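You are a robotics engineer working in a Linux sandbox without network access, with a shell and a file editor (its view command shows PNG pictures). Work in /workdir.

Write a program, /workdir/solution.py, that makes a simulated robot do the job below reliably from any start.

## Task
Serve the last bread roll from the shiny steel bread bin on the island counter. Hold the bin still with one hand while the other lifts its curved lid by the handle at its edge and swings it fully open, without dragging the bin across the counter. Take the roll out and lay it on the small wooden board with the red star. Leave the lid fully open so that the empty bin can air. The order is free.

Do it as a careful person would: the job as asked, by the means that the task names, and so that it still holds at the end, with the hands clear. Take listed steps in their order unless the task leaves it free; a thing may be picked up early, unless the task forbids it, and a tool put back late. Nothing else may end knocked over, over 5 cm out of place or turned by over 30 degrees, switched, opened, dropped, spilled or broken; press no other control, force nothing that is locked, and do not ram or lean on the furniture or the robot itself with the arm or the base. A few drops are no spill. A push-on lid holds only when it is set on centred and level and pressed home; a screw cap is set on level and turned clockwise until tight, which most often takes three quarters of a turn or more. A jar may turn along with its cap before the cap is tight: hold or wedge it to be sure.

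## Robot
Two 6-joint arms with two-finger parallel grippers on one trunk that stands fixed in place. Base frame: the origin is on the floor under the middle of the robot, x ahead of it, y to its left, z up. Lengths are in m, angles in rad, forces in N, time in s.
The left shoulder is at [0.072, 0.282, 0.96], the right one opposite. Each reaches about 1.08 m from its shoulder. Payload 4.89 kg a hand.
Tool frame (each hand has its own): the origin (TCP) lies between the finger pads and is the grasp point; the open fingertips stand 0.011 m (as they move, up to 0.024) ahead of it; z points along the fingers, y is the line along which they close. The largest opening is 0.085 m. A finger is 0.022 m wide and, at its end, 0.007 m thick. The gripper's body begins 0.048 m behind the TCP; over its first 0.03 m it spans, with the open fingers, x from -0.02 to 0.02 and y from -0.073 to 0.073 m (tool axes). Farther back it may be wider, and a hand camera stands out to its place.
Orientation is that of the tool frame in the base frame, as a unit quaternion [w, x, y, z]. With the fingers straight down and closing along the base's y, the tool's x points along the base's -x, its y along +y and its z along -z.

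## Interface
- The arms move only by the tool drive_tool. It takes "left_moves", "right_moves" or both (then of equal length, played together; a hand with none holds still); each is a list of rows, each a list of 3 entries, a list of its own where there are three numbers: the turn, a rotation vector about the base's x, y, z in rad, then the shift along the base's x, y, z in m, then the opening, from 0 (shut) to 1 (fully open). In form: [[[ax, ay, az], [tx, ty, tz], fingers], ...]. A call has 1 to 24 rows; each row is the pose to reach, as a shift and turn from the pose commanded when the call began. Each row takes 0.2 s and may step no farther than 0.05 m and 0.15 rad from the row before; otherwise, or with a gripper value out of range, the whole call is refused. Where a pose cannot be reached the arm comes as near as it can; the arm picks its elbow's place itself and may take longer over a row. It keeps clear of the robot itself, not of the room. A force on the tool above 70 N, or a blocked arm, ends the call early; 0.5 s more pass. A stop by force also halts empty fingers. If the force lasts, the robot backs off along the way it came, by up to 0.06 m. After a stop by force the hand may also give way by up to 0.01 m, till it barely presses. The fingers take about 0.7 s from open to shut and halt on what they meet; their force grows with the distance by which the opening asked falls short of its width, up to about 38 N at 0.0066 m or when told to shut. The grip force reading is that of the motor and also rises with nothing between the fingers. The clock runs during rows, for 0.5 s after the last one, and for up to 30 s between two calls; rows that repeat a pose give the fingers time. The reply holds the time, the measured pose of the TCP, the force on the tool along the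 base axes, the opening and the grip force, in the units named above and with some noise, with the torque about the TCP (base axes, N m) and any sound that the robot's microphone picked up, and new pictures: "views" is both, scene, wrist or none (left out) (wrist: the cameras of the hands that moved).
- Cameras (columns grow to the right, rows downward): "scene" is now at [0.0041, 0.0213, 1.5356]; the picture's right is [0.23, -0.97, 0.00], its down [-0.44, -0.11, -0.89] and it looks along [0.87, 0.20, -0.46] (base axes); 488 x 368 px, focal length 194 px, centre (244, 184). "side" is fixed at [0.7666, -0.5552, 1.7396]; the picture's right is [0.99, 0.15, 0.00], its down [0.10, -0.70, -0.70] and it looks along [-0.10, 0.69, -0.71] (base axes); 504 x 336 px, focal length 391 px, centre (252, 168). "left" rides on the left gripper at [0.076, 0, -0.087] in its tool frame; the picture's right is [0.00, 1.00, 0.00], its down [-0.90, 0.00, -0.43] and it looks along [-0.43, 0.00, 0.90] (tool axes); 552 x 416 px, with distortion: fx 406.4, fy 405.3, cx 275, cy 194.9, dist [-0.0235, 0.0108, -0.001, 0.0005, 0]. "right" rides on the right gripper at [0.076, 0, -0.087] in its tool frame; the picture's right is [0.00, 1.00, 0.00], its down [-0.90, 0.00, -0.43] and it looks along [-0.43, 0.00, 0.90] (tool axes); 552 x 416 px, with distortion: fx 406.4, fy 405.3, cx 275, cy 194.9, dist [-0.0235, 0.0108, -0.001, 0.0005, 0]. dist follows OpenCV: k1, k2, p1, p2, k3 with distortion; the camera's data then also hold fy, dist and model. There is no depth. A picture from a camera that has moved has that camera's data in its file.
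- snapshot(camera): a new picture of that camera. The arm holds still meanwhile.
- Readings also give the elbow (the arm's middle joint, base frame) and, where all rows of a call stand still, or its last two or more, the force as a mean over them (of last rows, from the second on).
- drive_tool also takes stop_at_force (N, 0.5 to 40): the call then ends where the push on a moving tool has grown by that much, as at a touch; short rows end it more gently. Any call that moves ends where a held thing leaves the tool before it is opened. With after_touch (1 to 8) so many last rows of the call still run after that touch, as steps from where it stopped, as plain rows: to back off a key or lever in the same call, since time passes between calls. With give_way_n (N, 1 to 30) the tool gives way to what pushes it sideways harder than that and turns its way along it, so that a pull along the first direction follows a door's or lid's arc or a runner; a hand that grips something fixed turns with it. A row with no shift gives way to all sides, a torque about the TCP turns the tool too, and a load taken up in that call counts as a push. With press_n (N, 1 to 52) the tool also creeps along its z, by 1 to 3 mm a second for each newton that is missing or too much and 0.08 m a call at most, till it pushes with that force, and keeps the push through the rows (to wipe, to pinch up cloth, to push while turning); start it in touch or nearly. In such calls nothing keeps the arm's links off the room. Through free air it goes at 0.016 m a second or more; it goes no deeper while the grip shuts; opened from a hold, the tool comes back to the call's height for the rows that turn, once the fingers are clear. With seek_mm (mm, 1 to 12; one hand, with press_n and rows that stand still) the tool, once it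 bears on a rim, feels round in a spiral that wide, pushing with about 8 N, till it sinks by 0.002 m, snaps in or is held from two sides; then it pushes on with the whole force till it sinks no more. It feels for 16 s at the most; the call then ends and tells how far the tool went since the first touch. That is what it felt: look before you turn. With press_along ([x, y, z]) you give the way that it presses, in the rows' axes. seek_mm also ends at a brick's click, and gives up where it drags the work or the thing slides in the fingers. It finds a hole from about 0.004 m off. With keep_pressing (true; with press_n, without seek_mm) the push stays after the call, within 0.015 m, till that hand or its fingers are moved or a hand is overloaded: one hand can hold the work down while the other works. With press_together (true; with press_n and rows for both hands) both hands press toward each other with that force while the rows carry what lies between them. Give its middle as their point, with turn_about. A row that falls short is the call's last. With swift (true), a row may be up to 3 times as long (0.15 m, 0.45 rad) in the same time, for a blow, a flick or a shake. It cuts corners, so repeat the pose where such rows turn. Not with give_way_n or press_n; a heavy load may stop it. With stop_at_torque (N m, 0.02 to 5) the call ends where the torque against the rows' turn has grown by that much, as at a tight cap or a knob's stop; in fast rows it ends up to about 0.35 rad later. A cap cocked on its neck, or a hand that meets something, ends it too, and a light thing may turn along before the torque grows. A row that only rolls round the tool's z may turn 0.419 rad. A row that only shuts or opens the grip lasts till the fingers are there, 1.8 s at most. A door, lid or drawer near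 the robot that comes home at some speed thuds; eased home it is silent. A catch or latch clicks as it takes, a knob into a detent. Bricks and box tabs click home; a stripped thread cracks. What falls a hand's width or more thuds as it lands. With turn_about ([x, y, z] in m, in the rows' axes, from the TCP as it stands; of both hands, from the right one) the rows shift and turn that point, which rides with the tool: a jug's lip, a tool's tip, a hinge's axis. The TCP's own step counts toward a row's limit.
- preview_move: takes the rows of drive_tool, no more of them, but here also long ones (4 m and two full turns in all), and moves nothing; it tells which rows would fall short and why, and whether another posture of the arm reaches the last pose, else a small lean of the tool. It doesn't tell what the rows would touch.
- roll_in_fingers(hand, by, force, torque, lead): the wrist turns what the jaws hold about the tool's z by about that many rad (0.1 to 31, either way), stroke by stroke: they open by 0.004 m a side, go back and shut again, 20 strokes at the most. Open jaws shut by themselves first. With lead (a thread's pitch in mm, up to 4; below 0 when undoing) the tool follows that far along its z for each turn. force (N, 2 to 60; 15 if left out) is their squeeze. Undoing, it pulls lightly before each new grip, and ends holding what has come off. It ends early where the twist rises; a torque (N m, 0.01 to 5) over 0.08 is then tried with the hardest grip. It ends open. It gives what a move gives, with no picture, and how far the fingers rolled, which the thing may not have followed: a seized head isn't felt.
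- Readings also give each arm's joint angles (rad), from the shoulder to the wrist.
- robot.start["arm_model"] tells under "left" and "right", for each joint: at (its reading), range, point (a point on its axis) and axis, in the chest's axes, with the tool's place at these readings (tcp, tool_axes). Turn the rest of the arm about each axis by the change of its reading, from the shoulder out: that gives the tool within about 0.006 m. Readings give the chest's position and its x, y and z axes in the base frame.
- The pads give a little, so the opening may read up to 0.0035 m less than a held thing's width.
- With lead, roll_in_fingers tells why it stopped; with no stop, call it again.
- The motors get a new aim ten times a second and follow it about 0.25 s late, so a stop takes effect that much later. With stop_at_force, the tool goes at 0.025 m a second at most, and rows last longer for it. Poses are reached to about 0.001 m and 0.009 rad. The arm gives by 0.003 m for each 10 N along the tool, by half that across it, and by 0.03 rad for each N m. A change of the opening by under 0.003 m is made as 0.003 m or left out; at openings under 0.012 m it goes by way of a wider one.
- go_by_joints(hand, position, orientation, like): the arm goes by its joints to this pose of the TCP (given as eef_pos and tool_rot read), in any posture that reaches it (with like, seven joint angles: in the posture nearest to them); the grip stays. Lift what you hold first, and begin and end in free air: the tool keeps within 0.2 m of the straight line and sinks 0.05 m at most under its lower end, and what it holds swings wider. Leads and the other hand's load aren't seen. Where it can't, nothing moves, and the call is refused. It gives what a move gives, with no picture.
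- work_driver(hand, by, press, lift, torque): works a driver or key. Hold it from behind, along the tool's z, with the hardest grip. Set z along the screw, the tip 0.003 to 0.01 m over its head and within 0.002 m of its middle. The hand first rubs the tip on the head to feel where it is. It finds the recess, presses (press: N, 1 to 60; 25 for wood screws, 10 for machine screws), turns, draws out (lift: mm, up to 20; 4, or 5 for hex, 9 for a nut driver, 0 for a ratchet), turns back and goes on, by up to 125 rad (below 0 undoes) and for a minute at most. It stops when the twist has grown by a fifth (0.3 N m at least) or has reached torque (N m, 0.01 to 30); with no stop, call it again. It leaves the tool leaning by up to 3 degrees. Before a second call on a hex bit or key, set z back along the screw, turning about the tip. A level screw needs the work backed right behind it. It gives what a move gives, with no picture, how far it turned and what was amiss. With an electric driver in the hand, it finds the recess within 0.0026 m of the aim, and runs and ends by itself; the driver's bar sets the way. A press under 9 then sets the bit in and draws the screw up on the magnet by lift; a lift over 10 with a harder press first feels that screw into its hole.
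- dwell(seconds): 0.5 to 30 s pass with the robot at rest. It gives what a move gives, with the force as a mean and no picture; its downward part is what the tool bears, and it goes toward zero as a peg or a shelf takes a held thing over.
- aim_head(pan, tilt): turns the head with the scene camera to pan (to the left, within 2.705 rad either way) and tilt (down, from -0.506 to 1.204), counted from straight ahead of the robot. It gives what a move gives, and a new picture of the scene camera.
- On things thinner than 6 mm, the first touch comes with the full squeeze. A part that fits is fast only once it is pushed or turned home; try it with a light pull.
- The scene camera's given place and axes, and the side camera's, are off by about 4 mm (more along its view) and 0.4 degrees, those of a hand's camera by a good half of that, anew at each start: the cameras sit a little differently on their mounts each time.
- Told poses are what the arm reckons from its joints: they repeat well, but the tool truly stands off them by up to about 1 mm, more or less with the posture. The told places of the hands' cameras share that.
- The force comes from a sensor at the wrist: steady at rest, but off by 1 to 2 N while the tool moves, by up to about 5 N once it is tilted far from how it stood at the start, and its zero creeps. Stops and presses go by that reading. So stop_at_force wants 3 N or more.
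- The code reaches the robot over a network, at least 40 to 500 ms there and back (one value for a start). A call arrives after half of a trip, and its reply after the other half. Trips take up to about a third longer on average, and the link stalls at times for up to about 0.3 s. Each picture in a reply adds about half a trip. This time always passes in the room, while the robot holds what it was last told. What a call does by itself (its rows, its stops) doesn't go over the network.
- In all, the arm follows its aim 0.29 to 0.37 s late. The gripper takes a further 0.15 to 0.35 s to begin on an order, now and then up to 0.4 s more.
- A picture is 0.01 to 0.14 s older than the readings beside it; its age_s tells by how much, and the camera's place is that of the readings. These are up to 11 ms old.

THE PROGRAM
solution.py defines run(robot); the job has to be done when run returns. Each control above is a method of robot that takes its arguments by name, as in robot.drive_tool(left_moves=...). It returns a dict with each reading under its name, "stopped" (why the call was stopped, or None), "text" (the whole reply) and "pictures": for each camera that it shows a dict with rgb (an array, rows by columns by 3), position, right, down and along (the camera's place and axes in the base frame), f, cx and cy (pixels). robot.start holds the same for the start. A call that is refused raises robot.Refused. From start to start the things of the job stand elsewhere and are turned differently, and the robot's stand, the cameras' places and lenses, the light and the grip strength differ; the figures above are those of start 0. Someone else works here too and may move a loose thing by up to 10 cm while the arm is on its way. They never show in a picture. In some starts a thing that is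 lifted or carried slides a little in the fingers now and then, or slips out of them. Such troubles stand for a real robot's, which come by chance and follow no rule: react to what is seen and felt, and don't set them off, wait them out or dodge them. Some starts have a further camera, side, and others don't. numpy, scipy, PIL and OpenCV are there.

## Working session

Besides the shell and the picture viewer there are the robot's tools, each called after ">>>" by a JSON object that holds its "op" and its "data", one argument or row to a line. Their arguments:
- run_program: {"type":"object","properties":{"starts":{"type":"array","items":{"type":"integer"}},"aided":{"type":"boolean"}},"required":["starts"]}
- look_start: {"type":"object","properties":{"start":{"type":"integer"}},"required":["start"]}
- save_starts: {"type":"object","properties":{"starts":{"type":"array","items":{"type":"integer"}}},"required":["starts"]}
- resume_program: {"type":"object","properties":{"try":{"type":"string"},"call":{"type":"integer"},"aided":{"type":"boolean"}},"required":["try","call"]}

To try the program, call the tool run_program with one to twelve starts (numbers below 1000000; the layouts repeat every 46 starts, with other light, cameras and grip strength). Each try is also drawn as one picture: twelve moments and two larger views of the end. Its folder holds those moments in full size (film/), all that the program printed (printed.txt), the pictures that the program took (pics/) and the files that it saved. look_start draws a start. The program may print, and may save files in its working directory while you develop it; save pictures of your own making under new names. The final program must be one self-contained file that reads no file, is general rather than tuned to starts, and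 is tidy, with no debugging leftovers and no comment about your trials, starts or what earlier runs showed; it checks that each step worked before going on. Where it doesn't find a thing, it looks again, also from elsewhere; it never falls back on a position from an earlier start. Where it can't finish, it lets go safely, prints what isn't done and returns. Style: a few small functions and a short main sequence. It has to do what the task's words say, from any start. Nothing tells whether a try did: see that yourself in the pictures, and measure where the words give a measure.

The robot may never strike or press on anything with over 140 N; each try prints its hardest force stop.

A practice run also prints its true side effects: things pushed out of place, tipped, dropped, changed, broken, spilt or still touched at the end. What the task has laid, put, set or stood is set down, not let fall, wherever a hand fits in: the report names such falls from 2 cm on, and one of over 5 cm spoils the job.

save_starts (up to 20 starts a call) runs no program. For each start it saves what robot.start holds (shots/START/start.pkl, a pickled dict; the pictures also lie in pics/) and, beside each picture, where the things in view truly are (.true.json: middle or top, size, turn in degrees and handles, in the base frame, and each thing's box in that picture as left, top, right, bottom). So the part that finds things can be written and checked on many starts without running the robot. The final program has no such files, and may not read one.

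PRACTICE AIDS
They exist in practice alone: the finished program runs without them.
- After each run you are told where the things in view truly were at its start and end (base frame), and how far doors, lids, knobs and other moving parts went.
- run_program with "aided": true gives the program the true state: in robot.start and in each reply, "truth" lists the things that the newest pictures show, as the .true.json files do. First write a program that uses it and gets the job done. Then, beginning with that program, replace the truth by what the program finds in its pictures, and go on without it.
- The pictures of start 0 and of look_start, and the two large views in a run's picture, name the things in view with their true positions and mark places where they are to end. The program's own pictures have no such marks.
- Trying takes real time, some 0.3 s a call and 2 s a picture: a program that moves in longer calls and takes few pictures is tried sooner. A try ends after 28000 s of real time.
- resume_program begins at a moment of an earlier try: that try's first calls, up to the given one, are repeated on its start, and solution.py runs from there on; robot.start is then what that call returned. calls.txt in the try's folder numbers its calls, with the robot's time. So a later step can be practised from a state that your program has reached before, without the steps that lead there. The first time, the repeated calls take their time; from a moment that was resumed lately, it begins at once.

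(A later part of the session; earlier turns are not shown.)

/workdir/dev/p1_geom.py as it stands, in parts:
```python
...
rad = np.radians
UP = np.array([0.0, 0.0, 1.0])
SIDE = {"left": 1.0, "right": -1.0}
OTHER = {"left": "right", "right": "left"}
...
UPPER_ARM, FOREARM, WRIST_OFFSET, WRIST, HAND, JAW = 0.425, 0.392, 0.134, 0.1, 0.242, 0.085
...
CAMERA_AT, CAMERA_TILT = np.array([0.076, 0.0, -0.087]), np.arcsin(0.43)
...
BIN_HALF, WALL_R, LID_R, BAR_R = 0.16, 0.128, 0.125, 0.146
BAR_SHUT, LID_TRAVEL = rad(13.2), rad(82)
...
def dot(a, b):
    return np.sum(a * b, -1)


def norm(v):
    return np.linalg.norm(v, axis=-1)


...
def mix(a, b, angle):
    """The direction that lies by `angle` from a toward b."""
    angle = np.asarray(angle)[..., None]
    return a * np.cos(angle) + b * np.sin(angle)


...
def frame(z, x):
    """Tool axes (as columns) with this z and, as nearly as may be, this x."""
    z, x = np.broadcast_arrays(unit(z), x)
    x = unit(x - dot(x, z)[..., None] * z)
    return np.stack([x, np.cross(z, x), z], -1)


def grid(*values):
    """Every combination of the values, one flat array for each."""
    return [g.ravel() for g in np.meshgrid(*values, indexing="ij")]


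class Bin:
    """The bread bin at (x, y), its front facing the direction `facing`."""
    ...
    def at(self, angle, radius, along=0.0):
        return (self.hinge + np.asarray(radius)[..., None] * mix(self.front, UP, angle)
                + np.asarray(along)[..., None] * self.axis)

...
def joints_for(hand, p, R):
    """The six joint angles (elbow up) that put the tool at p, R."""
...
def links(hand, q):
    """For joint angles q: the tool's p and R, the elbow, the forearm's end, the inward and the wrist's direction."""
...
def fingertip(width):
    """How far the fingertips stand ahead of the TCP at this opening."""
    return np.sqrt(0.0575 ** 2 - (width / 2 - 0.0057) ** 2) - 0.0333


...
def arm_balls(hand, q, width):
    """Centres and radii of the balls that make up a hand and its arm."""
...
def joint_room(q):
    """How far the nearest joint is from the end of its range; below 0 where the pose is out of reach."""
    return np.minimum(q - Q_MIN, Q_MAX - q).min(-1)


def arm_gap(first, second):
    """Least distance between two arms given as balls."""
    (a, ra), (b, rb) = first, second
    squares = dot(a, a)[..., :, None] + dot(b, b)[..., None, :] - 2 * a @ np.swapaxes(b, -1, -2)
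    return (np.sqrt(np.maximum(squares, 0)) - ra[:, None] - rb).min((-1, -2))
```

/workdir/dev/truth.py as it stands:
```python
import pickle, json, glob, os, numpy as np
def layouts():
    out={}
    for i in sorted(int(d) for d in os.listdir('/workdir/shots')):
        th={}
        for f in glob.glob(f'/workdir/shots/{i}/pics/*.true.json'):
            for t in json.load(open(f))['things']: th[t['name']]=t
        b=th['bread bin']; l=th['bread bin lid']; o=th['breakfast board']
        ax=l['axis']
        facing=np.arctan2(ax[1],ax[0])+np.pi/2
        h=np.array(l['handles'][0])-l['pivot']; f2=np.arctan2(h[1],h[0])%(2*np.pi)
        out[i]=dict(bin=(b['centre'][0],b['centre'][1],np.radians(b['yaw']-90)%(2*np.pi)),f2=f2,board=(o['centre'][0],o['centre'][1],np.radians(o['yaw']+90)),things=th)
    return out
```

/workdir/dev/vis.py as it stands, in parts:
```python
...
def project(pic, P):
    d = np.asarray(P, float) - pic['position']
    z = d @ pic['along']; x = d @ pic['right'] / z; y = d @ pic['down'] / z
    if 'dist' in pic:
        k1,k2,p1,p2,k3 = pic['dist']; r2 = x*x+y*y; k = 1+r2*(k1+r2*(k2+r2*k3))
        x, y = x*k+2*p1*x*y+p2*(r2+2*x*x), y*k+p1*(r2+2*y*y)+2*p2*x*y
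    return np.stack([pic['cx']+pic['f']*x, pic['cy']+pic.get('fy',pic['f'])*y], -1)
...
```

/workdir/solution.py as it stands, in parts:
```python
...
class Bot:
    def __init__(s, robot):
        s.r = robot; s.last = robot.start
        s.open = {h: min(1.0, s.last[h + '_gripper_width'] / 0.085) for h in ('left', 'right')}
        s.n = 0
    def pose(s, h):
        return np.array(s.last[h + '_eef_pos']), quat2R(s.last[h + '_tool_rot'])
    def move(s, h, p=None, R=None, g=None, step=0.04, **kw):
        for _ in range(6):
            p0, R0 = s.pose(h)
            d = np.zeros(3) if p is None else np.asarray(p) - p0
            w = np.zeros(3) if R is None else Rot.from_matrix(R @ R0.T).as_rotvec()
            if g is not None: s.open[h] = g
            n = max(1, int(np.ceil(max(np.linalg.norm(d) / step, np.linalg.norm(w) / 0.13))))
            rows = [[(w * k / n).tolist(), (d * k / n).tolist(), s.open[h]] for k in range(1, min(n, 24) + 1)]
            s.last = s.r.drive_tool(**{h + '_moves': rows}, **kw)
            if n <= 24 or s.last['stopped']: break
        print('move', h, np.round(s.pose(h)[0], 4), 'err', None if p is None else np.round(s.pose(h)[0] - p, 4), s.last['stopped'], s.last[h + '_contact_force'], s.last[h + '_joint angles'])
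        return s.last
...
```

```bash
cd /workdir; sed -i 's/^Q_MIN = .*/Q_MIN = np.array([-1.5, -1.2, 0.22, 0.2, 0.3, -2.98])/; s/^Q_MAX = .*/Q_MAX = np.array([1.5, 1.7, 2.6, 4.4, 2.8, 2.98])/' dev/p1_geom.py
cat > dev/p2_plan.py <<'E'
from p1_geom import *  #dev


# ---------------------------------------------------------------- planning

PADS = 12
HOPELESS = 100


def strain(margin, wanted):
    """A cost that grows as a margin shrinks below what is wanted, and is prohibitive below 0."""
    return np.maximum(1 - margin / wanted, 0) ** 2 + HOPELESS * (margin < 0)


def pose_cost(hand, p, R, width, distance, wanted=0.012):
    """The cost of tool poses for reach and clearance, the finger pads' own clearance, and the joint angles."""
    q = joints_for(hand, p, R)
    centres, radii = arm_balls(hand, q, width)
    gaps = distance(centres) - radii
    cost = strain(joint_room(q), 0.35) + strain(gaps[..., PADS:].min(-1) - 0.003, wanted)
    return cost, gaps[..., :PADS].min(-1), q


def hold_pose(bin_, end, angle, turn, rise, lean, camera):
    """The shut fingertips' edge laid across an end wall's rim, rising inward so that it clears the lid."""
    normal, tangent = mix(bin_.front, UP, angle), mix(UP, -bin_.front, angle)
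    edge = mix(mix(-end[..., None] * bin_.axis, tangent, turn), normal, rise)
    square = frame(edge, -normal)
    R = frame(mix(square[..., 0], square[..., 1], lean), edge * camera[..., None])
    across = 0.007 * np.sign(-dot(R[..., 1], square[..., 0]))[..., None] * R[..., 1]
    return bin_.at(angle, WALL_R, end * (BIN_HALF - 0.002)) - fingertip(0) * R[..., 2] + across, R


def swing_pose(bin_, skew, first, last, camera, opened):
    """The hand on the handle's bar with the lid `opened`; its slope to the lid goes from first to last."""
    slope = BAR_SHUT + opened + first + (last - first) * opened / LID_TRAVEL
    z = -mix(mix(bin_.front, UP, slope), bin_.axis, skew)
    return bin_.at(BAR_SHUT + opened, BAR_R) - (fingertip(0.01) - 0.011) * z, frame(z, camera[..., None] * bin_.axis)


Opening = namedtuple("Opening", "cost holder opener hold swing")


def plan_opening(bin_):
    """Choose which hand holds the bin and how, and how the other one swings the lid."""
    holds = grid([1, -1], rad([75, 90]), rad([-22, 0, 22]), rad([18, 28]), rad(np.arange(-72, 73, 12)), [1, -1])
    swings = grid(rad(np.arange(-50, 51, 10)), rad([0, 15, 30, 45]), rad([-60, -50, -40, -30, -15, 0]), [1, -1])
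    hold_p, hold_R = hold_pose(bin_, *holds)
    swing_p, swing_R = swing_pose(bin_, *(v[:, None] for v in swings), np.linspace(0, LID_TRAVEL, 5))
    distance = lambda points: bin_.distance(points, "moving")
    plans = []
    for holder, opener in OTHER.items():
        cost, _, hold_q = pose_cost(holder, hold_p, hold_R, 0, distance)
        hold_cost = (cost + strain(joint_room(joints_for(holder, hold_p + 0.06 * UP, hold_R)), 0.1)
                     + 0.6 * np.cos(holds[1]) + 0.4 * holds[2] ** 2 + holds[3] ** 2 + 0.15 * (holds[5] > 0))
        cost, pads, swing_q = pose_cost(opener, swing_p, swing_R, 0.022, distance)
        swing_cost = ((cost + strain(pads + 0.001, 0.005)).max(-1) + HOPELESS * (np.ptp(swing_q[..., 5], axis=1) > 3)
                      + 0.8 * swings[0] ** 2 + 0.5 * swings[1] ** 2 + 0.3 * swings[2] ** 2)
        best_swings = np.argsort(swing_cost)[:60]
        swinging = arm_balls(opener, swing_q[best_swings], 0.01)
        for h in np.argsort(hold_cost)[:60]:
            gap = arm_gap(arm_balls(holder, hold_q[h], 0), swinging).min(-1)
            total = hold_cost[h] + swing_cost[best_swings] + 2 * strain(gap - 0.015, 0.06)
            s = best_swings[total.argmin()]
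            plans.append(Opening(total.min(), holder, opener, [v[h] for v in holds], [v[s] for v in swings]))
    return min(plans, key=lambda plan: plan.cost)


def camera_pose(eye, target, x):
    """The tool pose that puts the hand's camera at eye, looking at target, the tool's x toward x."""
    R = frame(target - eye, x) @ Rotation.from_rotvec([0, CAMERA_TILT, 0]).as_matrix()
    return eye - R @ CAMERA_AT, R
E
cat > dev/p3_motion.py <<'E'
from p2_plan import *  #dev


# ---------------------------------------------------------------- moving

class Unfinished(Exception):
    """The job cannot go on."""


class Arms:
    """The robot, its latest readings, and what each hand was last told."""

    def __init__(self, robot):
        self.robot, self.now = robot, robot.start
        self.width = {hand: min(self.now[hand + "_gripper_width"], JAW) for hand in SIDE}
        self.aim = {hand: self.pose(hand) for hand in SIDE}

    def pose(self, hand):
        return (np.array(self.now[hand + "_eef_pos"]),
                Rotation.from_quat(np.roll(self.now[hand + "_tool_rot"], -1)).as_matrix())

    def joints(self, hand):
        return np.delete(self.now[hand + "_joint angles"], 2)

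    def force(self, hand):
        return np.array(self.now[hand + "_contact_force"])

    def balls(self, hand):
        return arm_balls(hand, self.joints(hand), self.width[hand])

    def follow(self, hand, p, R, **options):
        """Drive through these poses, one a row. False if something stopped the hand."""
        for k in range(0, len(p), 24):
            p0, R0 = self.aim[hand]
            turns = Rotation.from_matrix(R[k:k + 24] @ R0.T).as_rotvec()
            rows = [[t.tolist(), s.tolist(), self.width[hand] / JAW] for t, s in zip(turns, p[k:k + 24] - p0)]
            self.now = self.robot.drive_tool(**{hand + "_moves": rows}, **options)
            if self.now["stopped"]:
                print('   STOP', hand, self.now["stopped"][:150])  #dbg
                self.aim[hand] = self.pose(hand)
                return False
            self.aim[hand] = p[k:k + 24][-1], R[k:k + 24][-1]
        return True

    def line(self, hand, p, R=None, step=0.02, **options):
        """Drive straight to a pose."""
        p0, R0 = self.aim[hand]
        turn = np.zeros(3) if R is None else Rotation.from_matrix(R @ R0.T).as_rotvec()
        rows = int(max(norm(p - p0) / step, norm(turn) / 0.1)) + 1
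        share = np.arange(1, rows + 1)[:, None] / rows
        return self.follow(hand, p0 + share * (p - p0), Rotation.from_rotvec(share * turn).as_matrix() @ R0, **options)

    def grip(self, hand, width):
        self.width[hand] = float(np.clip(width, 0, JAW))
        self.line(hand, self.aim[hand][0])

    def route(self, hand, goal, distance):
        """Joint angles along a way to goal that keeps clear of the things and the other arm."""
        start, other = self.joints(hand), self.balls(OTHER[hand])
        share = np.linspace(0, 1, 25)[:, None]
        straight = start + share * (goal - start)

        def gaps(q):
            balls = arm_balls(hand, q, self.width[hand])
            return np.minimum((distance(balls[0]) - balls[1]).min(-1), arm_gap(balls, other) - 0.015)

        first, last = gaps(straight[[0, -1]])
        wanted = np.minimum(0.04, np.minimum(first + 0.1 * share[:, 0], last + 0.1 * (1 - share[:, 0])))
        rng, bend, best = np.random.default_rng(0), np.zeros((2, 6)), np.inf
        shapes = np.hstack([np.sin(np.pi * share), 0.5 * np.sin(2 * np.pi * share)])
        for spread in (0, 0.3, 0.3, 0.2, 0.15, 0.1, 0.05):
            bends = bend + spread * rng.normal(size=(60 if spread else 1, 2, 6))
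            q = straight + shapes @ bends
            lack = np.maximum(wanted - gaps(q), 0).max(-1)
            lack += 0.1 * np.maximum(min(joint_room(start), 0) - joint_room(q), 0).max(-1)
            cost = lack + 0.004 * norm(bends).sum(-1)
            if cost.min() < best:
                best, bend, worst = cost.min(), bends[cost.argmin()], lack[cost.argmin()]
            if worst < 0.003:
                break
        way = straight + shapes @ bend
        print('   route', hand, 'lack %.3f gaps %.3f %.3f min %.3f bend %.2f' % (worst, first, last, gaps(way).min(), norm(bend).sum()))  #dbg
        return way if gaps(way).min() > min(first, last, 0.015) - 0.004 else None

    def travel(self, hand, p, R, distance, step=0.035):
        """Go to a pose through free air. False if there is no way or the hand did not get there."""
        way = self.route(hand, joints_for(hand, p, R), distance)
        if way is None:
            return False
        ps, Rs = links(hand, way)[:2]
        turns = Rotation.from_matrix(Rs[1:] @ np.swapaxes(Rs[:-1], 1, 2)).magnitude()
        rows = np.r_[0, np.cumsum(np.maximum(norm(np.diff(ps, axis=0)) / step, turns / 0.095) + 1e-6)]
        marks = np.linspace(0, rows[-1], int(rows[-1]) + 2)[1:]
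        self.aim[hand] = links(hand, way[0])[:2]
        self.follow(hand, *links(hand, np.stack([np.interp(marks, rows, q) for q in way.T], -1))[:2])
        self.aim[hand] = self.pose(hand)
        print('   travel', hand, np.round(self.aim[hand][0] - p, 4), 'rows', len(marks))  #dbg
        return norm(self.aim[hand][0] - p) < 0.012
E
cat > dev/build.sh <<'E'
#!/bin/bash
# usage: build.sh part... ; FINAL=1 strips the debugging lines
cd /workdir/dev
if [ -n "$FINAL" ]; then cat "$@" | grep -v -E "#dev$|#dbg$" > ../solution.py; else cat "$@" | grep -v -E "#dev$" > ../solution.py; fi
python3 -m py_compile ../solution.py && wc -l ../solution.py
E
chmod +x dev/build.sh
cat > dev/collect.py <<'E'
import pickle
def thing(r, name):
    t = r['truth']
    return next((x for x in t if x['name'] == name), None)
def run(robot):
    A = Arms(robot); log = []
    def snap(cam, tag):
        r = robot.snapshot(camera=cam)
        log.append(dict(tag=tag, cam=cam, pic=r['pictures'][cam], truth=r['truth'], now={k: v for k, v in A.now.items() if k not in ('pictures', 'truth')}, width=dict(A.width)))
        pickle.dump(log, open('log.pkl', 'wb')); return r
    t = thing(robot.start, 'bread bin lid'); ax = t['axis']; b = thing(robot.start, 'bread bin')
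    B = Bin(b['centre'][0], b['centre'][1], rad(b['yaw'] - 90))
    shut = lambda P: B.distance(P, 'shut')
    for hand, eye, tgt in (('left', [0.56, 0.30, 1.45], [0.92, 0.2, 1.0]), ('right', [0.56, -0.2, 1.45], [0.92, 0.0, 1.0])):
        A.travel(hand, *camera_pose(np.array(eye), np.array(tgt), [-1, 0, 0]), shut)
    snap('left', 'survey'); snap('right', 'survey')
    plan = plan_opening(B); print(plan)
    H, O = plan.holder, plan.opener
    hp, hR = hold_pose(B, *plan.hold); sp, sR = swing_pose(B, *plan.swing, np.array(0.))
    A.width[H] = 0; A.width[O] = 0.026
    for h in (O, H):
        p, R = (hp + 0.06 * UP, hR) if h == H else (sp - 0.09 * sR[:, 2], sR)
        if not A.travel(h, p, R, shut): print('FAILED travel', h); return
    snap(H, 'hold'); r = snap(O, 'grasp')
    b2 = thing(r, 'bread bin')
    if b2 and norm(np.array(b2['centre']) - b['centre']) > 0.003: print('MOVED', b, b2); return
    A.line(H, hp + 0.006 * UP, hR)
    free = A.line(H, hp - 0.012 * UP, step=0.001, stop_at_force=4)
    print('TOUCH', free, np.round(A.pose(H)[0] - hp, 4))
    A.follow(H, np.array([A.aim[H][0]] * 8), np.array([A.aim[H][1]] * 8), press_n=25, press_along=[0, 0, -1], keep_pressing=True)
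    print('PRESS', A.force(H), np.round(A.pose(H)[0] - hp, 4))
    A.line(O, sp - 0.025 * sR[:, 2], sR); f0 = A.force(O)
    A.line(O, sp, step=0.003, stop_at_force=5); A.grip(O, 0)
    print('GRIP', A.now[O + '_gripper_width'], A.force(O) - f0)
    for a0, a1 in ((0, 10), (10, 35), (35, 60), (60, 78)):
        A.follow(O, *swing_pose(B, *plan.swing, rad(np.linspace(a0, a1, int((a1 - a0) / 2.5) + 1)[1:])))
        T = BAR_SHUT + rad(a1); F = A.force(O) - f0
        print('SWING', a1, 'tan %.1f rad %.1f ax %.1f' % (F @ mix(UP, -B.front, T), F @ mix(B.front, UP, T), F @ B.axis), A.now[O + '_gripper_width'], A.force(H))
    free = A.follow(O, *swing_pose(B, *plan.swing, rad(np.arange(78.4, 87.5, 0.4))), stop_at_force=4)
    p, R = A.pose(O); d = p + (fingertip(0.01) - 0.011) * R[:, 2] - B.hinge
    print('END', free, np.degrees(np.arctan2(d[2], d @ B.front) - BAR_SHUT), A.force(O) - f0)
    A.grip(O, 0.022); A.line(O, A.aim[O][0] - 0.05 * R[:, 2])
    A.line(H, A.aim[H][0] + 0.05 * UP)
    opened = lambda P: B.distance(P, 'open')
    A.aim = {h: A.pose(h) for h in SIDE}
    def park(h):
        A.width[h] = JAW
        return A.travel(h, *camera_pose(np.array([0.45, 0.33 * SIDE[h], 1.42]), np.array([0.9, 0.1, 1.0]), [-1, 0, 0]), opened)
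    park('right'); park('left')
    for h in SIDE:
        az, el, d, roll = grid(rad(np.arange(-60, 61, 10)), rad([40, 50, 60]), [0.3, 0.36], rad(np.arange(-180, 180, 30)))
        tgt = B.hinge + 0.03 * B.front
        dirs = mix(mix(B.front, B.axis, az), UP, el)
        base = frame(-dirs, -UP)
        p, R = camera_pose(tgt + d[:, None] * dirs, tgt, mix(base[..., 0], base[..., 1], roll))
        c, pads, q = pose_cost(h, p, R, JAW, opened, 0.04)
        c = c + strain(pads, 0.04) + az ** 2 + 2 * (el - rad(50)) ** 2 + 0.1 * np.sin(roll) ** 2 + 0.01 * norm(q - A.joints(h)) + strain(arm_gap(arm_balls(h, q, JAW), A.balls(OTHER[h])) - 0.02, 0.05)
        k = c.argmin(); print('VIEW', h, c[k], np.degrees([az[k], el[k], roll[k]]), d[k])
        if c[k] < 1.5 and A.travel(h, p[k], R[k], opened):
            r = snap(h, 'roll'); print('ROLL', thing(r, 'bread roll')); park(h)
    snap('right', 'end'); snap('left', 'end')
E
dev/build.sh p1_geom.py p2_plan.py p3_motion.py collect.py
```

```text
409 ../solution.py
```

>>> {"op": "run_program", "data": {
  "starts": [1,5,27],
  "aided": true
}}

```text
start 1: the program ran to its end; ended at 77 s after 34 calls; force stops 0; side effects: none; picture: runs/005_start1/film.png
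truly, at the start (base frame, m): bread bin middle [0.858, 0.253, 1.029], turned -12.0 degrees; bread bin lid middle [0.842, 0.18, 1.06], turned to -0.0 degrees (shut 0.0, open 82.0); breakfast board middle [0.731, -0.126, 0.956], turned -80.0 degrees
truly, at the end (base frame, m): bread bin middle [0.858, 0.253, 1.029], turned -12.0 degrees; bread bin lid middle [0.872, 0.321, 1.065], turned to 82.0 degrees (shut 0.0, open 82.0); bread roll middle [0.784, 0.246, 0.981]; breakfast board middle [0.731, -0.126, 0.956], turned -80.0 degrees
truly, parts that move: bread bin lid turns from 0 (shut) to 82 (open) degrees: -0 at the start, -0 to 82 on the way, 82 at the end; tin cupboard top drawer slides from 0 (shut) to 225 (open) mm: 0 at the start, 0 to 0 on the way, 0 at the end
min 0.143 bend 0.00
   travel right [-0.0001 -0.0001 -0.0003] rows 10
Opening(cost=np.float64(2.3036087006689194), holder='left', opener='right', hold=[np.int64(-1), np.float64(1.5707963267948966), np.float64(0.0), np.float64(0.3141592653589793), np.float64(-0.6283185307179586), np.int64(-1)], swing=[np.float64(-0.3490658503988659), np.float64(0.2617993877991494), np.float64(-1.0471975511965976), np.int64(1)])
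   route right lack 0.000 gaps 0.143 0.068 min 0.068 bend 0.00
   travel right [ 0.0002 -0.0001 -0.0011] rows 31
   route left lack 0.000 gaps 0.145 0.059 min 0.059 bend 0.00
   travel left [ 0.0002 -0.0001 -0.0002] rows 6
   STOP left stopped in row 10 (left hand): the force on the tool changed by as much as was asked; the commanded pose now lies on the row's line, as far along as t
TOUCH False [-0.0002  0.0001 -0.0001]
PRESS [ 1.  -1.6 24.2] [-0.0005  0.0003 -0.0002]
GRIP 0.0079 [-1.6  3.   2.1]
SWING 10 tan -2.1 rad -0.2 ax 0.1 0.0079 [ 0.6 -1.6 24.1]
SWING 35 tan -1.8 rad -1.3 ax -1.7 0.0079 [ 1.2 -1.8 23.9]
SWING 60 tan -0.5 rad -1.8 ax -2.1 0.0079 [ 0.7 -1.7 24.2]
SWING 78 tan -0.2 rad -1.4 ax -0.4 0.0079 [ 0.6 -1.6 24.4]
   STOP right stopped in row 12 (right hand): the force on the tool changed by as much as was asked; the commanded pose now lies on the row's line, as far along as 
END False 81.60548510213464 [-1.1  1.7 -2.1]
   route right lack 0.000 gaps 0.033 0.152 min 0.033 bend 0.00
   travel right [-0.0006  0.0004  0.0005] rows 32
   route left lack 0.000 gaps 0.029 0.151 min 0.029 bend 0.00
   travel left [-0.0001  0.0002  0.0002] rows 8
VIEW left 0.052069999429311974 [  0.  50. -30.] 0.3
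   route left lack 0.000 gaps 0.150 0.093 min 0.089 bend 0.00
   travel left [-0.0004 -0.0006  0.    ] rows 20
ROLL {'name': 'bread roll', 'centre': [0.784, 0.246, 0.981], 'corners': [[0.744, 0.236, 0.978], [0.815, 0.219, 0.98], [0.818, 0.262, 0.978], [0.764, 0.281, 0.98]], 'top_z': 1.005}
   route left lack 0.000 gaps 0.094 0.151 min 0.089 bend 0.00
   travel left [ 0.0006  0.0001 -0.0004] rows 20
VIEW right 0.06551263000328425 [   0.   50. -180.] 0.3
   route right lack 0.000 gaps 0.151 0.086 min 0.086 bend 0.00
   travel right [-0.0004 -0.0006  0.0001] rows 19
ROLL {'name': 'bread roll', 'centre': [0.784, 0.246, 0.981], 'corners': [[0.744, 0.236, 0.978], [0.815, 0.219, 0.98], [0.818, 0.262, 0.978], [0.764, 0.281, 0.98]], 'top_z': 1.005}
   route right lack 0.000 gaps 0.086 0.152 min 0.086 bend 0.00
   travel right [ 0.0002  0.0001 -0.0002] rows 19

start 5: the program ran to its end; ended at 73 s after 32 calls; force stops 0; side effects: none; picture: runs/005_start5/film.png
truly, at the start (base frame, m): bread bin middle [0.823, 0.164, 1.029], turned -29.0 degrees; bread bin lid middle [0.787, 0.099, 1.06], turned to -0.0 degrees (shut 0.0, open 82.0); breakfast board middle [0.906, -0.174, 0.956], turned -71.0 degrees
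truly, at the end (base frame, m): bread bin middle [0.823, 0.164, 1.029], turned -29.0 degrees; bread bin lid middle [0.856, 0.225, 1.065], turned to 82.0 degrees (shut 0.0, open 82.0); bread roll middle [0.75, 0.179, 0.981]; breakfast board middle [0.906, -0.174, 0.956], turned -71.0 degrees
truly, parts that move: bread bin lid turns from 0 (shut) to 82 (open) degrees: -0 at the start, -0 to 82 on the way, 82 at the end; tin cupboard top drawer slides from 0 (shut) to 225 (open) mm: 0 at the start, 0 to 0 on the way, 0 at the end
right lack 0.000 gaps 0.152 0.143 min 0.143 bend 0.00
   travel right [ 0.0004  0.0002 -0.0001] rows 8
Opening(cost=np.float64(0.5950520217559074), holder='left', opener='right', hold=[np.int64(-1), np.float64(1.5707963267948966), np.float64(0.0), np.float64(0.3141592653589793), np.float64(-0.6283185307179586), np.int64(-1)], swing=[np.float64(0.0), np.float64(0.2617993877991494), np.float64(-0.8726646259971648), np.int64(-1)])
   route right lack 0.000 gaps 0.143 0.075 min 0.075 bend 0.00
   travel right [-0.0017  0.0006  0.0004] rows 12
   route left lack 0.000 gaps 0.145 0.059 min 0.059 bend 0.00
   travel left [ 0.0005 -0.0008 -0.0002] rows 9
   STOP left stopped in row 9 (left hand): the force on the tool changed by as much as was asked; the commanded pose now lies on the row's line, as far along as th
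TOUCH False [ 0.0003  0.0005 -0.0001]
PRESS [ 0.7 -2.6 24.1] [ 0.0001  0.0007 -0.0003]
GRIP 0.0081 [0.8 1.  2. ]
SWING 10 tan -1.8 rad -0.9 ax 1.1 0.0081 [ 0.6 -2.8 23.9]
SWING 35 tan -1.5 rad -2.5 ax 1.0 0.0081 [ 0.6 -2.8 24.1]
SWING 60 tan -1.4 rad -3.2 ax 0.2 0.0081 [ 0.4 -2.8 24. ]
SWING 78 tan -1.0 rad -1.4 ax -1.5 0.0081 [ 0.7 -3.1 24.2]
   STOP right stopped in row 12 (right hand): the force on the tool changed by as much as was asked; the commanded pose now lies on the row's line, as far along as 
END False 81.24026163563812 [-2.1  0.1 -2.1]
   route right lack 0.000 gaps 0.045 0.152 min 0.045 bend 0.00
   travel right [-0.0004  0.0001  0.0018] rows 17
   route left lack 0.000 gaps 0.029 0.151 min 0.029 bend 0.00
   travel left [ 0.0002  0.0003 -0.0002] rows 8
VIEW left 0.049887323498785704 [  0.  50. -30.] 0.3
   route left lack 0.000 gaps 0.150 0.093 min 0.084 bend 0.00
   travel left [ 0.0006  0.0004 -0.0001] rows 17
ROLL {'name': 'bread roll', 'centre': [0.75, 0.179, 0.981], 'corners': [[0.709, 0.181, 0.978], [0.772, 0.144, 0.98], [0.788, 0.184, 0.978], [0.741, 0.218, 0.98]], 'top_z': 1.005}
   route left lack 0.000 gaps 0.093 0.151 min 0.084 bend 0.00
   travel left [0.0002 0.0005 0.0009] rows 17
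VIEW right 0.02001994622895325 [ 0. 50.  0.] 0.36
   route right lack 0.000 gaps 0.151 0.102 min 0.102 bend 0.00
   travel right [-0.     -0.0009 -0.0003] rows 15
ROLL {'name': 'bread roll', 'centre': [0.75, 0.179, 0.981], 'corners': [[0.709, 0.181, 0.978], [0.772, 0.144, 0.98], [0.788, 0.184, 0.978], [0.741, 0.218, 0.98]], 'top_z': 1.005}
   route right lack 0.000 gaps 0.101 0.152 min 0.101 bend 0.00
   travel right [0.0003 0.0002 0.0006] rows 15

start 27: the program ran to its end; ended at 111 s after 37 calls; force stops 0; side effects: none; picture: runs/005_start27/film.png
truly, at the start (base frame, m): bread bin middle [0.938, 0.196, 1.029], turned -168.0 degrees; bread bin lid middle [0.923, 0.27, 1.06], turned to -0.0 degrees (shut 0.0, open 82.0); breakfast board middle [0.871, -0.105, 0.956], turned 146.0 degrees
truly, at the end (base frame, m): bread bin middle [0.938, 0.196, 1.029], turned -169.0 degrees; bread bin lid middle [0.952, 0.129, 1.065], turned to 82.0 degrees (shut 0.0, open 82.0); bread roll middle [1.003, 0.232, 0.981]; breakfast board middle [0.871, -0.105, 0.956], turned 146.0 degrees
truly, parts that move: bread bin lid turns from 0 (shut) to 82 (open) degrees: -0 at the start, -0 to 82 on the way, 82 at the end; tin cupboard top drawer slides from 0 (shut) to 225 (open) mm: 0 at the start, 0 to 0 on the way, 0 at the end
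0.152 0.143 min 0.143 bend 0.00
   travel right [ 0.0001  0.0006 -0.0004] rows 10
Opening(cost=np.float64(0.5579054094157756), holder='right', opener='left', hold=[np.int64(1), np.float64(1.5707963267948966), np.float64(0.0), np.float64(0.3141592653589793), np.float64(0.6283185307179586), np.int64(-1)], swing=[np.float64(0.3490658503988659), np.float64(0.2617993877991494), np.float64(-0.5235987755982988), np.int64(-1)])
   route left lack 0.000 gaps 0.145 0.068 min 0.067 bend 0.00
   travel left [-0.0004 -0.0006 -0.0001] rows 31
   route right lack 0.000 gaps 0.143 0.059 min 0.059 bend 0.00
   travel right [-0.0004  0.0005  0.0004] rows 12
   STOP right stopped in row 13 (right hand): the force on the tool changed by as much as was asked; the commanded pose now lies on the row's line, as far along as 
TOUCH False [-0.0005 -0.0009 -0.001 ]
PRESS [ 0.4  2.3 24.7] [-0.0008 -0.0011 -0.0013]
GRIP 0.0081 [ 1.1 -1.4  2.4]
SWING 10 tan -3.8 rad -0.1 ax -2.4 0.0081 [-0.1  1.8 24.6]
SWING 35 tan -3.4 rad 2.1 ax 0.6 0.0081 [ 0.   2.3 24.3]
SWING 60 tan -3.3 rad 2.3 ax 2.6 0.0081 [ 0.5  2.8 24.3]
SWING 78 tan -3.1 rad 1.7 ax 3.2 0.0081 [ 0.4  2.4 24.6]
   STOP left stopped in row 14 (left hand): the force on the tool changed by as much as was asked; the commanded pose now lies on the row's line, as far along as t
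END False 82.22850052720999 [-1.6  2.3  2.5]
   route right lack 0.000 gaps 0.024 0.152 min 0.024 bend 0.00
   travel right [-0.      0.0001  0.0001] rows 17
   route left lack 0.000 gaps 0.052 0.151 min 0.052 bend 0.00
   travel left [-0.0004 -0.0008  0.0007] rows 32
VIEW left 0.04550528587332396 [ 0. 50. 30.] 0.3
   route left lack 0.000 gaps 0.150 0.093 min 0.093 bend 0.00
   travel left [-0.0001  0.0005 -0.0003] rows 21
ROLL {'name': 'bread roll', 'centre': [1.003, 0.232, 0.981], 'corners': [[0.964, 0.244, 0.98], [0.978, 0.204, 0.978], [1.035, 0.208, 0.98], [1.035, 0.257, 0.978]], 'top_z': 1.005}
   route left lack 0.000 gaps 0.095 0.151 min 0.095 bend 0.00
   travel left [ 0.0002 -0.0009 -0.0004] rows 21
VIEW right 1.2785966172658616 [ 60.  40. 120.] 0.36
   route right lack 0.000 gaps 0.151 0.053 min 0.051 bend 1.40
   travel right [ 0.0001 -0.0003  0.0004] rows 49
ROLL {'name': 'bread roll', 'centre': [1.003, 0.232, 0.981], 'corners': [[0.964, 0.244, 0.98], [0.978, 0.204, 0.978], [1.035, 0.208, 0.98], [1.035, 0.257, 0.978]], 'top_z': 1.005}
   route right lack 0.000 gaps 0.053 0.152 min 0.048 bend 1.40
   travel right [ 0.0009 -0.0001 -0.0006] rows 37
```

```bash
cd /workdir; cat > dev/quiet.py <<'E'
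_print = print  #dbg
def print(*a):  #dbg
    with open('dbg.txt', 'a') as f: _print(*a, file=f)  #dbg
E
dev/build.sh p1_geom.py quiet.py p2_plan.py p3_motion.py collect.py
```

```text
412 ../solution.py
```

>>> {"op": "run_program", "data": {
  "starts": [4,6,10,12,15,17,21,24,28,46,59,77],
  "aided": true
}}

```text
start 4: the program ran to its end; ended at 91 s after 36 calls; force stops 0; side effects: none; picture: runs/006_start4/film.png
truly, at the start (base frame, m): bread bin middle [0.812, 0.205, 1.029], turned -147.0 degrees; bread bin lid middle [0.771, 0.268, 1.06], turned to -0.0 degrees (shut 0.0, open 82.0); breakfast board middle [0.676, -0.176, 0.956], turned -98.0 degrees
truly, at the end (base frame, m): bread bin middle [0.812, 0.205, 1.029], turned -147.0 degrees; bread bin lid middle [0.849, 0.148, 1.065], turned to 82.0 degrees (shut 0.0, open 82.0); bread roll middle [0.86, 0.263, 0.981]; breakfast board middle [0.676, -0.176, 0.956], turned -98.0 degrees
truly, parts that move: bread bin lid turns from 0 (shut) to 82 (open) degrees: -0 at the start, -0 to 82 on the way, 82 at the end; tin cupboard top drawer slides from 0 (shut) to 225 (open) mm: 0 at the start, 0 to 0 on the way, 0 at the end

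start 6: the program ran to its end; ended at 82 s after 34 calls; force stops 0; side effects: none; picture: runs/006_start6/film.png
truly, at the start (base frame, m): bread bin middle [0.96, 0.15, 1.029], turned -90.0 degrees; bread bin lid middle [0.885, 0.15, 1.06], turned to -0.0 degrees (shut 0.0, open 82.0); breakfast board middle [0.849, -0.088, 0.956], turned -88.0 degrees
truly, at the end (base frame, m): bread bin middle [0.96, 0.15, 1.029], turned -90.0 degrees; bread bin lid middle [1.029, 0.15, 1.065], turned to 82.0 degrees (shut 0.0, open 82.0); bread roll middle [0.938, 0.221, 0.981]; breakfast board middle [0.849, -0.088, 0.956], turned -88.0 degrees
truly, parts that move: bread bin lid turns from 0 (shut) to 82 (open) degrees: -0 at the start, -0 to 82 on the way, 82 at the end; tin cupboard top drawer slides from 0 (shut) to 225 (open) mm: 0 at the start, 0 to 0 on the way, 0 at the end

start 10: the program ran to its end; ended at 79 s after 34 calls; force stops 0; side effects: none; picture: runs/006_start10/film.png
truly, at the start (base frame, m): bread bin middle [0.901, 0.169, 1.029], turned -14.0 degrees; bread bin lid middle [0.882, 0.097, 1.06], turned to -0.0 degrees (shut 0.0, open 82.0); breakfast board middle [0.805, -0.16, 0.956], turned 86.0 degrees
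truly, at the end (base frame, m): bread bin middle [0.901, 0.169, 1.029], turned -14.0 degrees; bread bin lid middle [0.918, 0.236, 1.065], turned to 82.0 degrees (shut 0.0, open 82.0); bread roll middle [0.827, 0.166, 0.981]; breakfast board middle [0.805, -0.16, 0.956], turned 86.0 degrees
truly, parts that move: bread bin lid turns from 0 (shut) to 82 (open) degrees: -0 at the start, -0 to 82 on the way, 82 at the end; tin cupboard top drawer slides from 0 (shut) to 225 (open) mm: 0 at the start, 0 to 0 on the way, 0 at the end

start 12: the program ran to its end; ended at 89 s after 35 calls; force stops 0; side effects: none; picture: runs/006_start12/film.png
truly, at the start (base frame, m): bread bin middle [0.827, 0.204, 1.029], turned -166.0 degrees; bread bin lid middle [0.809, 0.277, 1.06], turned to -0.0 degrees (shut 0.0, open 82.0); breakfast board middle [0.776, -0.052, 0.956], turned 81.0 degrees
truly, at the end (base frame, m): bread bin middle [0.827, 0.204, 1.029], turned -166.0 degrees; bread bin lid middle [0.843, 0.137, 1.065], turned to 82.0 degrees (shut 0.0, open 82.0); bread roll middle [0.891, 0.243, 0.981]; breakfast board middle [0.776, -0.052, 0.956], turned 81.0 degrees; apple middle [0.743, -0.33, 0.988], turned 90.0 degrees
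truly, parts that move: bread bin lid turns from 0 (shut) to 82 (open) degrees: -0 at the start, -0 to 82 on the way, 82 at the end; tin cupboard top drawer slides from 0 (shut) to 225 (open) mm: 0 at the start, 0 to 0 on the way, 0 at the end

start 15: the program ran to its end; ended at 83 s after 35 calls; force stops 0; side effects: none; picture: runs/006_start15/film.png
truly, at the start (base frame, m): bread bin middle [0.825, 0.3, 1.029], turned -122.0 degrees; bread bin lid middle [0.762, 0.34, 1.06], turned to -0.0 degrees (shut 0.0, open 82.0); breakfast board middle [0.818, -0.012, 0.956], turned 115.0 degrees
truly, at the end (base frame, m): bread bin middle [0.825, 0.3, 1.029], turned -122.0 degrees; bread bin lid middle [0.881, 0.265, 1.068], turned to 80.1 degrees (shut 0.0, open 82.0); bread roll middle [0.844, 0.372, 0.981]; breakfast board middle [0.818, -0.012, 0.956], turned 115.0 degrees
truly, parts that move: bread bin lid turns from 0 (shut) to 82 (open) degrees: -0 at the start, -0 to 80.1 on the way, 80.1 at the end; tin cupboard top drawer slides from 0 (shut) to 225 (open) mm: 0 at the start, 0 to 0 on the way, 0 at the end

start 17: the program ran to its end; ended at 83 s after 36 calls; force stops 0; side effects: none; picture: runs/006_start17/film.png
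truly, at the start (base frame, m): bread bin middle [0.824, 0.176, 1.029], turned -150.0 degrees; bread bin lid middle [0.786, 0.241, 1.06], turned to -0.0 degrees (shut 0.0, open 82.0); breakfast board middle [0.914, -0.18, 0.956], turned 107.0 degrees
truly, at the end (base frame, m): bread bin middle [0.824, 0.176, 1.029], turned -150.0 degrees; bread bin lid middle [0.859, 0.117, 1.065], turned to 82.0 degrees (shut 0.0, open 82.0); bread roll middle [0.874, 0.231, 0.981]; breakfast board middle [0.914, -0.18, 0.956], turned 107.0 degrees
truly, parts that move: bread bin lid turns from 0 (shut) to 82 (open) degrees: -0 at the start, -0 to 82 on the way, 82 at the end; tin cupboard top drawer slides from 0 (shut) to 225 (open) mm: 0 at the start, 0 to 0 on the way, 0 at the end

start 21: the program ran to its end; ended at 76 s after 32 calls; force stops 0; side effects: none; picture: runs/006_start21/film.png
truly, at the start (base frame, m): bread bin middle [0.842, 0.204, 1.029], turned -60.0 degrees; bread bin lid middle [0.777, 0.167, 1.06], turned to -0.0 degrees (shut 0.0, open 82.0); breakfast board middle [0.888, -0.151, 0.956], turned 95.0 degrees
truly, at the end (base frame, m): bread bin middle [0.842, 0.204, 1.029], turned -60.0 degrees; bread bin lid middle [0.902, 0.239, 1.065], turned to 82.0 degrees (shut 0.0, open 82.0); bread roll middle [0.787, 0.255, 0.981]; breakfast board middle [0.888, -0.151, 0.956], turned 95.0 degrees
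truly, parts that move: bread bin lid turns from 0 (shut) to 82 (open) degrees: -0 at the start, -0 to 82 on the way, 82 at the end; tin cupboard top drawer slides from 0 (shut) to 225 (open) mm: 0 at the start, 0 to 0 on the way, 0 at the end

start 24: the program ran to its end; ended at 70 s after 32 calls; force stops 0; side effects: none; picture: runs/006_start24/film.png
truly, at the start (base frame, m): bread bin middle [0.811, 0.149, 1.029], turned -113.0 degrees; bread bin lid middle [0.742, 0.178, 1.06], turned to -0.0 degrees (shut 0.0, open 82.0); breakfast board middle [0.695, -0.159, 0.956], turned 0.0 degrees
truly, at the end (base frame, m): bread bin middle [0.811, 0.149, 1.029], turned -113.0 degrees; bread bin lid middle [0.874, 0.123, 1.065], turned to 82.0 degrees (shut 0.0, open 82.0); bread roll middle [0.818, 0.223, 0.981]; breakfast board middle [0.695, -0.159, 0.956], turned 0.0 degrees
truly, parts that move: bread bin lid turns from 0 (shut) to 82 (open) degrees: -0 at the start, -0 to 82 on the way, 82 at the end; tin cupboard top drawer slides from 0 (shut) to 225 (open) mm: 0 at the start, 0 to 0 on the way, 0 at the end

start 28: the program ran to its end; ended at 74 s after 34 calls; force stops 0; side effects: none; picture: runs/006_start28/film.png
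truly, at the start (base frame, m): bread bin middle [0.832, 0.23, 1.029], turned -41.0 degrees; bread bin lid middle [0.783, 0.173, 1.06], turned to -0.0 degrees (shut 0.0, open 82.0); breakfast board middle [0.951, -0.101, 0.956], turned -105.0 degrees
truly, at the end (base frame, m): bread bin middle [0.832, 0.23, 1.029], turned -41.0 degrees; bread bin lid middle [0.877, 0.282, 1.065], turned to 82.0 degrees (shut 0.0, open 82.0); bread roll middle [0.764, 0.26, 0.981]; breakfast board middle [0.951, -0.101, 0.956], turned -105.0 degrees
truly, parts that move: bread bin lid turns from 0 (shut) to 82 (open) degrees: -0 at the start, -0 to 82 on the way, 82 at the end; tin cupboard top drawer slides from 0 (shut) to 225 (open) mm: 0 at the start, 0 to 0 on the way, 0 at the end

start 46: the program ran to its end; ended at 78 s after 34 calls; force stops 0; side effects: none; picture: runs/006_start46/film.png
truly, at the start (base frame, m): bread bin middle [0.91, 0.2, 1.029], turned -90.0 degrees; bread bin lid middle [0.835, 0.2, 1.06], turned to -0.0 degrees (shut 0.0, open 82.0); breakfast board middle [0.894, -0.078, 0.956], turned 99.0 degrees
truly, at the end (base frame, m): bread bin middle [0.91, 0.2, 1.029], turned -90.0 degrees; bread bin lid middle [0.979, 0.2, 1.065], turned to 82.0 degrees (shut 0.0, open 82.0); bread roll middle [0.888, 0.271, 0.981]; breakfast board middle [0.894, -0.078, 0.956], turned 99.0 degrees
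truly, parts that move: bread bin lid turns from 0 (shut) to 82 (open) degrees: -0 at the start, -0 to 82 on the way, 82 at the end; tin cupboard top drawer slides from 0 (shut) to 225 (open) mm: 0 at the start, 0 to 0 on the way, 0 at the end

start 59: the program ran to its end; ended at 92 s after 34 calls; force stops 0; side effects: none; picture: runs/006_start59/film.png
truly, at the start (base frame, m): bread bin middle [0.839, 0.198, 1.029], turned -11.0 degrees; bread bin lid middle [0.825, 0.124, 1.06], turned to -0.0 degrees (shut 0.0, open 82.0); breakfast board middle [0.76, -0.131, 0.956], turned -114.0 degrees
truly, at the end (base frame, m): bread bin middle [0.839, 0.198, 1.029], turned -11.0 degrees; bread bin lid middle [0.852, 0.266, 1.065], turned to 82.0 degrees (shut 0.0, open 82.0); bread roll middle [0.765, 0.189, 0.981]; breakfast board middle [0.76, -0.131, 0.956], turned -114.0 degrees
truly, parts that move: bread bin lid turns from 0 (shut) to 82 (open) degrees: -0 at the start, -0 to 82 on the way, 82 at the end; tin cupboard top drawer slides from 0 (shut) to 225 (open) mm: 0 at the start, 0 to 0 on the way, 0 at the end

start 77: the program ran to its end; ended at 95 s after 36 calls; force stops 0; side effects: none; picture: runs/006_start77/film.png
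truly, at the start (base frame, m): bread bin middle [0.909, 0.149, 1.029], turned -159.0 degrees; bread bin lid middle [0.882, 0.219, 1.06], turned to -0.0 degrees (shut 0.0, open 82.0); breakfast board middle [0.848, -0.118, 0.956], turned 94.0 degrees
truly, at the end (base frame, m): bread bin middle [0.909, 0.149, 1.029], turned -159.0 degrees; bread bin lid middle [0.934, 0.085, 1.065], turned to 82.0 degrees (shut 0.0, open 82.0); bread roll middle [0.967, 0.195, 0.981]; breakfast board middle [0.848, -0.118, 0.956], turned 94.0 degrees
truly, parts that move: bread bin lid turns from 0 (shut) to 82 (open) degrees: -0 at the start, -0 to 82 on the way, 82 at the end; tin cupboard top drawer slides from 0 (shut) to 225 (open) mm: 0 at the start, 0 to 0 on the way, 0 at the end
```

```bash
cd /workdir; for d in runs/006_start*; do echo $d $(grep -E "^(TOUCH|GRIP|SWING 10|SWING 60|END|FAILED|MOVED)" $d/dbg.txt | sed -E 's/([0-9]\.[0-9]{4})[0-9]{3,}/\1/g; s/ 0\.00[0-9]+ \[[^]]*\]$//; s/False//' | tr -s ' '); done; grep -B3 -A3 END runs/006_start15/dbg.txt
```

```text
runs/006_start10 TOUCH [-0.001 -0. -0.0015] GRIP SWING 10 tan -3.0 rad 0.2 ax 0.2 SWING 60 tan -2.0 rad -2.1 ax 2.6 END 81.8429 [ 2.3 0.2 -3.6]
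runs/006_start12 TOUCH [-0.0004 0.0005 0.0003] GRIP SWING 10 tan -2.6 rad -0.3 ax -1.0 SWING 60 tan 1.0 rad 2.0 ax 0.5 END 82.3792 [-2.4 -2.1 1.5]
runs/006_start15 TOUCH [-0. -0.0009 -0.0002] GRIP SWING 10 tan -2.3 rad -1.0 ax 0.0 SWING 60 tan -0.1 rad -1.0 ax 0.5 END 79.9255 [ 1.8 -2.5 0.2]
runs/006_start17 TOUCH [-0.0001 -0.0008 0.0002] GRIP SWING 10 tan -2.6 rad -4.3 ax -1.7 SWING 60 tan -1.9 rad -3.3 ax -2.3 END 81.9965 [ 0.1 0.9 -2.7]
runs/006_start21 TOUCH [ 0.0001 -0.0008 -0.0001] GRIP SWING 10 tan -3.1 rad -3.5 ax 0.2 SWING 60 tan 0.5 rad -2.9 ax 0.6 END 81.8354 [-1.4 0.6 -2.1]
runs/006_start24 TOUCH [-0.0001 -0.0001 0. ] GRIP SWING 10 tan -2.3 rad 0.7 ax -2.4 SWING 60 tan 0.6 rad 0.4 ax -2.5 END 81.8235 [-0.1 -0.5 0.5]
runs/006_start28 TOUCH [-0.0005 -0.0004 -0.0012] GRIP SWING 10 tan -1.6 rad -0.0 ax 1.7 SWING 60 tan 0.3 rad 1.6 ax -1.1 END 82.1388 [-2. 1.8 2.3]
runs/006_start4 TOUCH [-0.0007 0.0006 -0.0004] GRIP SWING 10 tan -2.6 rad 1.5 ax -1.7 SWING 60 tan -2.8 rad 3.2 ax -2.0 END 82.4166 [-1.2 3.4 2.4]
runs/006_start46 TOUCH [-0.0001 -0.0006 -0.0003] GRIP SWING 10 tan -2.8 rad -0.6 ax 0.4 SWING 60 tan -1.1 rad 1.5 ax -1.0 END 81.8200 [-2.6 1.8 -2.4]
runs/006_start59 TOUCH [0.0005 0.0001 0.0007] GRIP SWING 10 tan -2.7 rad -0.4 ax 1.7 SWING 60 tan -1.3 rad -1.6 ax -0.4 END 81.7604 [0.3 0.5 0.4]
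runs/006_start6 TOUCH [0.0003 0.0001 0.0006] GRIP SWING 10 tan -2.0 rad 0.6 ax 0.5 SWING 60 tan -2.8 rad -0.4 ax -0.5 END 81.6505 [-3.1 0.4 -2.5]
runs/006_start77 TOUCH [ 0.0001 -0.0003 -0.0004] GRIP SWING 10 tan -2.9 rad 0.1 ax 1.7 SWING 60 tan -0.8 rad -1.4 ax -0.9 END 81.6969 [ 1.9 -0.9 -0.1]
SWING 60 tan -0.1 rad -1.0 ax 0.5 0.0079 [ 2.1  2.8 25.3]
SWING 78 tan 0.2 rad 0.3 ax 0.8 0.0079 [ 2.   2.6 25.7]
   STOP left stopped in row 7 (left hand): the force on the tool changed by as much as was asked; the commanded pose now lies on the row's line, as far along as th
END False 79.92559863157494 [ 1.8 -2.5  0.2]
   route right lack 0.000 gaps 0.034 0.152 min 0.034 bend 0.00
   travel right [0.0005 0.0006 0.0001] rows 18
   route left lack 0.000 gaps 0.061 0.151 min 0.061 bend 0.00
```

```bash
cd /workdir; cat > dev/data.py <<'E'
import pickle, glob, numpy as np
from truth import layouts
LAY=layouts()
def logs(pat='runs/00[56]_start*'):
    out=[]
    for d in sorted(glob.glob('/workdir/'+pat)):
        try: L=pickle.load(open(d+'/log.pkl','rb'))
        except FileNotFoundError: continue
        out.append((int(d.split('start')[-1]),L))
    return out
E
cat > dev/m3.py <<'E'
from data import *; from vis import *; from p1_geom import *
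ims=[]
for n,L in logs():
    B=Bin(*LAY[n%46]['bin'])
    for e in L:
        if e['tag']=='roll':
            t=[x for x in e['truth'] if x['name']=='bread roll']
            if not t: continue
            c=np.array(t[0]['centre']); 
            if e['cam']=='left' and len(ims)<8: print(n,np.round([(c-B.hinge)@B.front,(c-B.hinge)@B.axis],4),np.round([[(k-c)@B.front,(k-c)@B.axis] for k in np.array(t[0]['corners'])],3).tolist())
            u,v=project(e['pic'],c); im=e['pic']['rgb'][...,::-1]
            im=cv2.getRectSubPix(np.ascontiguousarray(im),(220,180),(float(u),float(v))); im=cv2.resize(im,None,fx=1.3,fy=1.3)
            cv2.putText(im,f'{n} {e["cam"]}',(3,15),0,0.5,(0,255,0),1); ims.append(im)
ims=ims[:24]
cv2.imwrite('v.png',np.vstack([np.hstack(ims[k:k+6]) for k in range(0,24,6)]))
E
cd dev; python3 m3.py
```

```text
1 [ 0.0222 -0.0709] [[0.018, -0.037], [0.02, 0.036], [-0.023, 0.03], [-0.03, -0.027]]
27 [ 0.0217 -0.0711] [[0.02, 0.036], [-0.022, 0.03], [-0.03, -0.026], [0.018, -0.036]]
5 [ 0.0223 -0.0711] [[0.018, -0.037], [0.02, 0.036], [-0.023, 0.031], [-0.03, -0.027]]
10 [ 0.0208 -0.0711] [[0.018, -0.037], [0.021, 0.035], [-0.017, 0.035], [-0.029, -0.027]]
```

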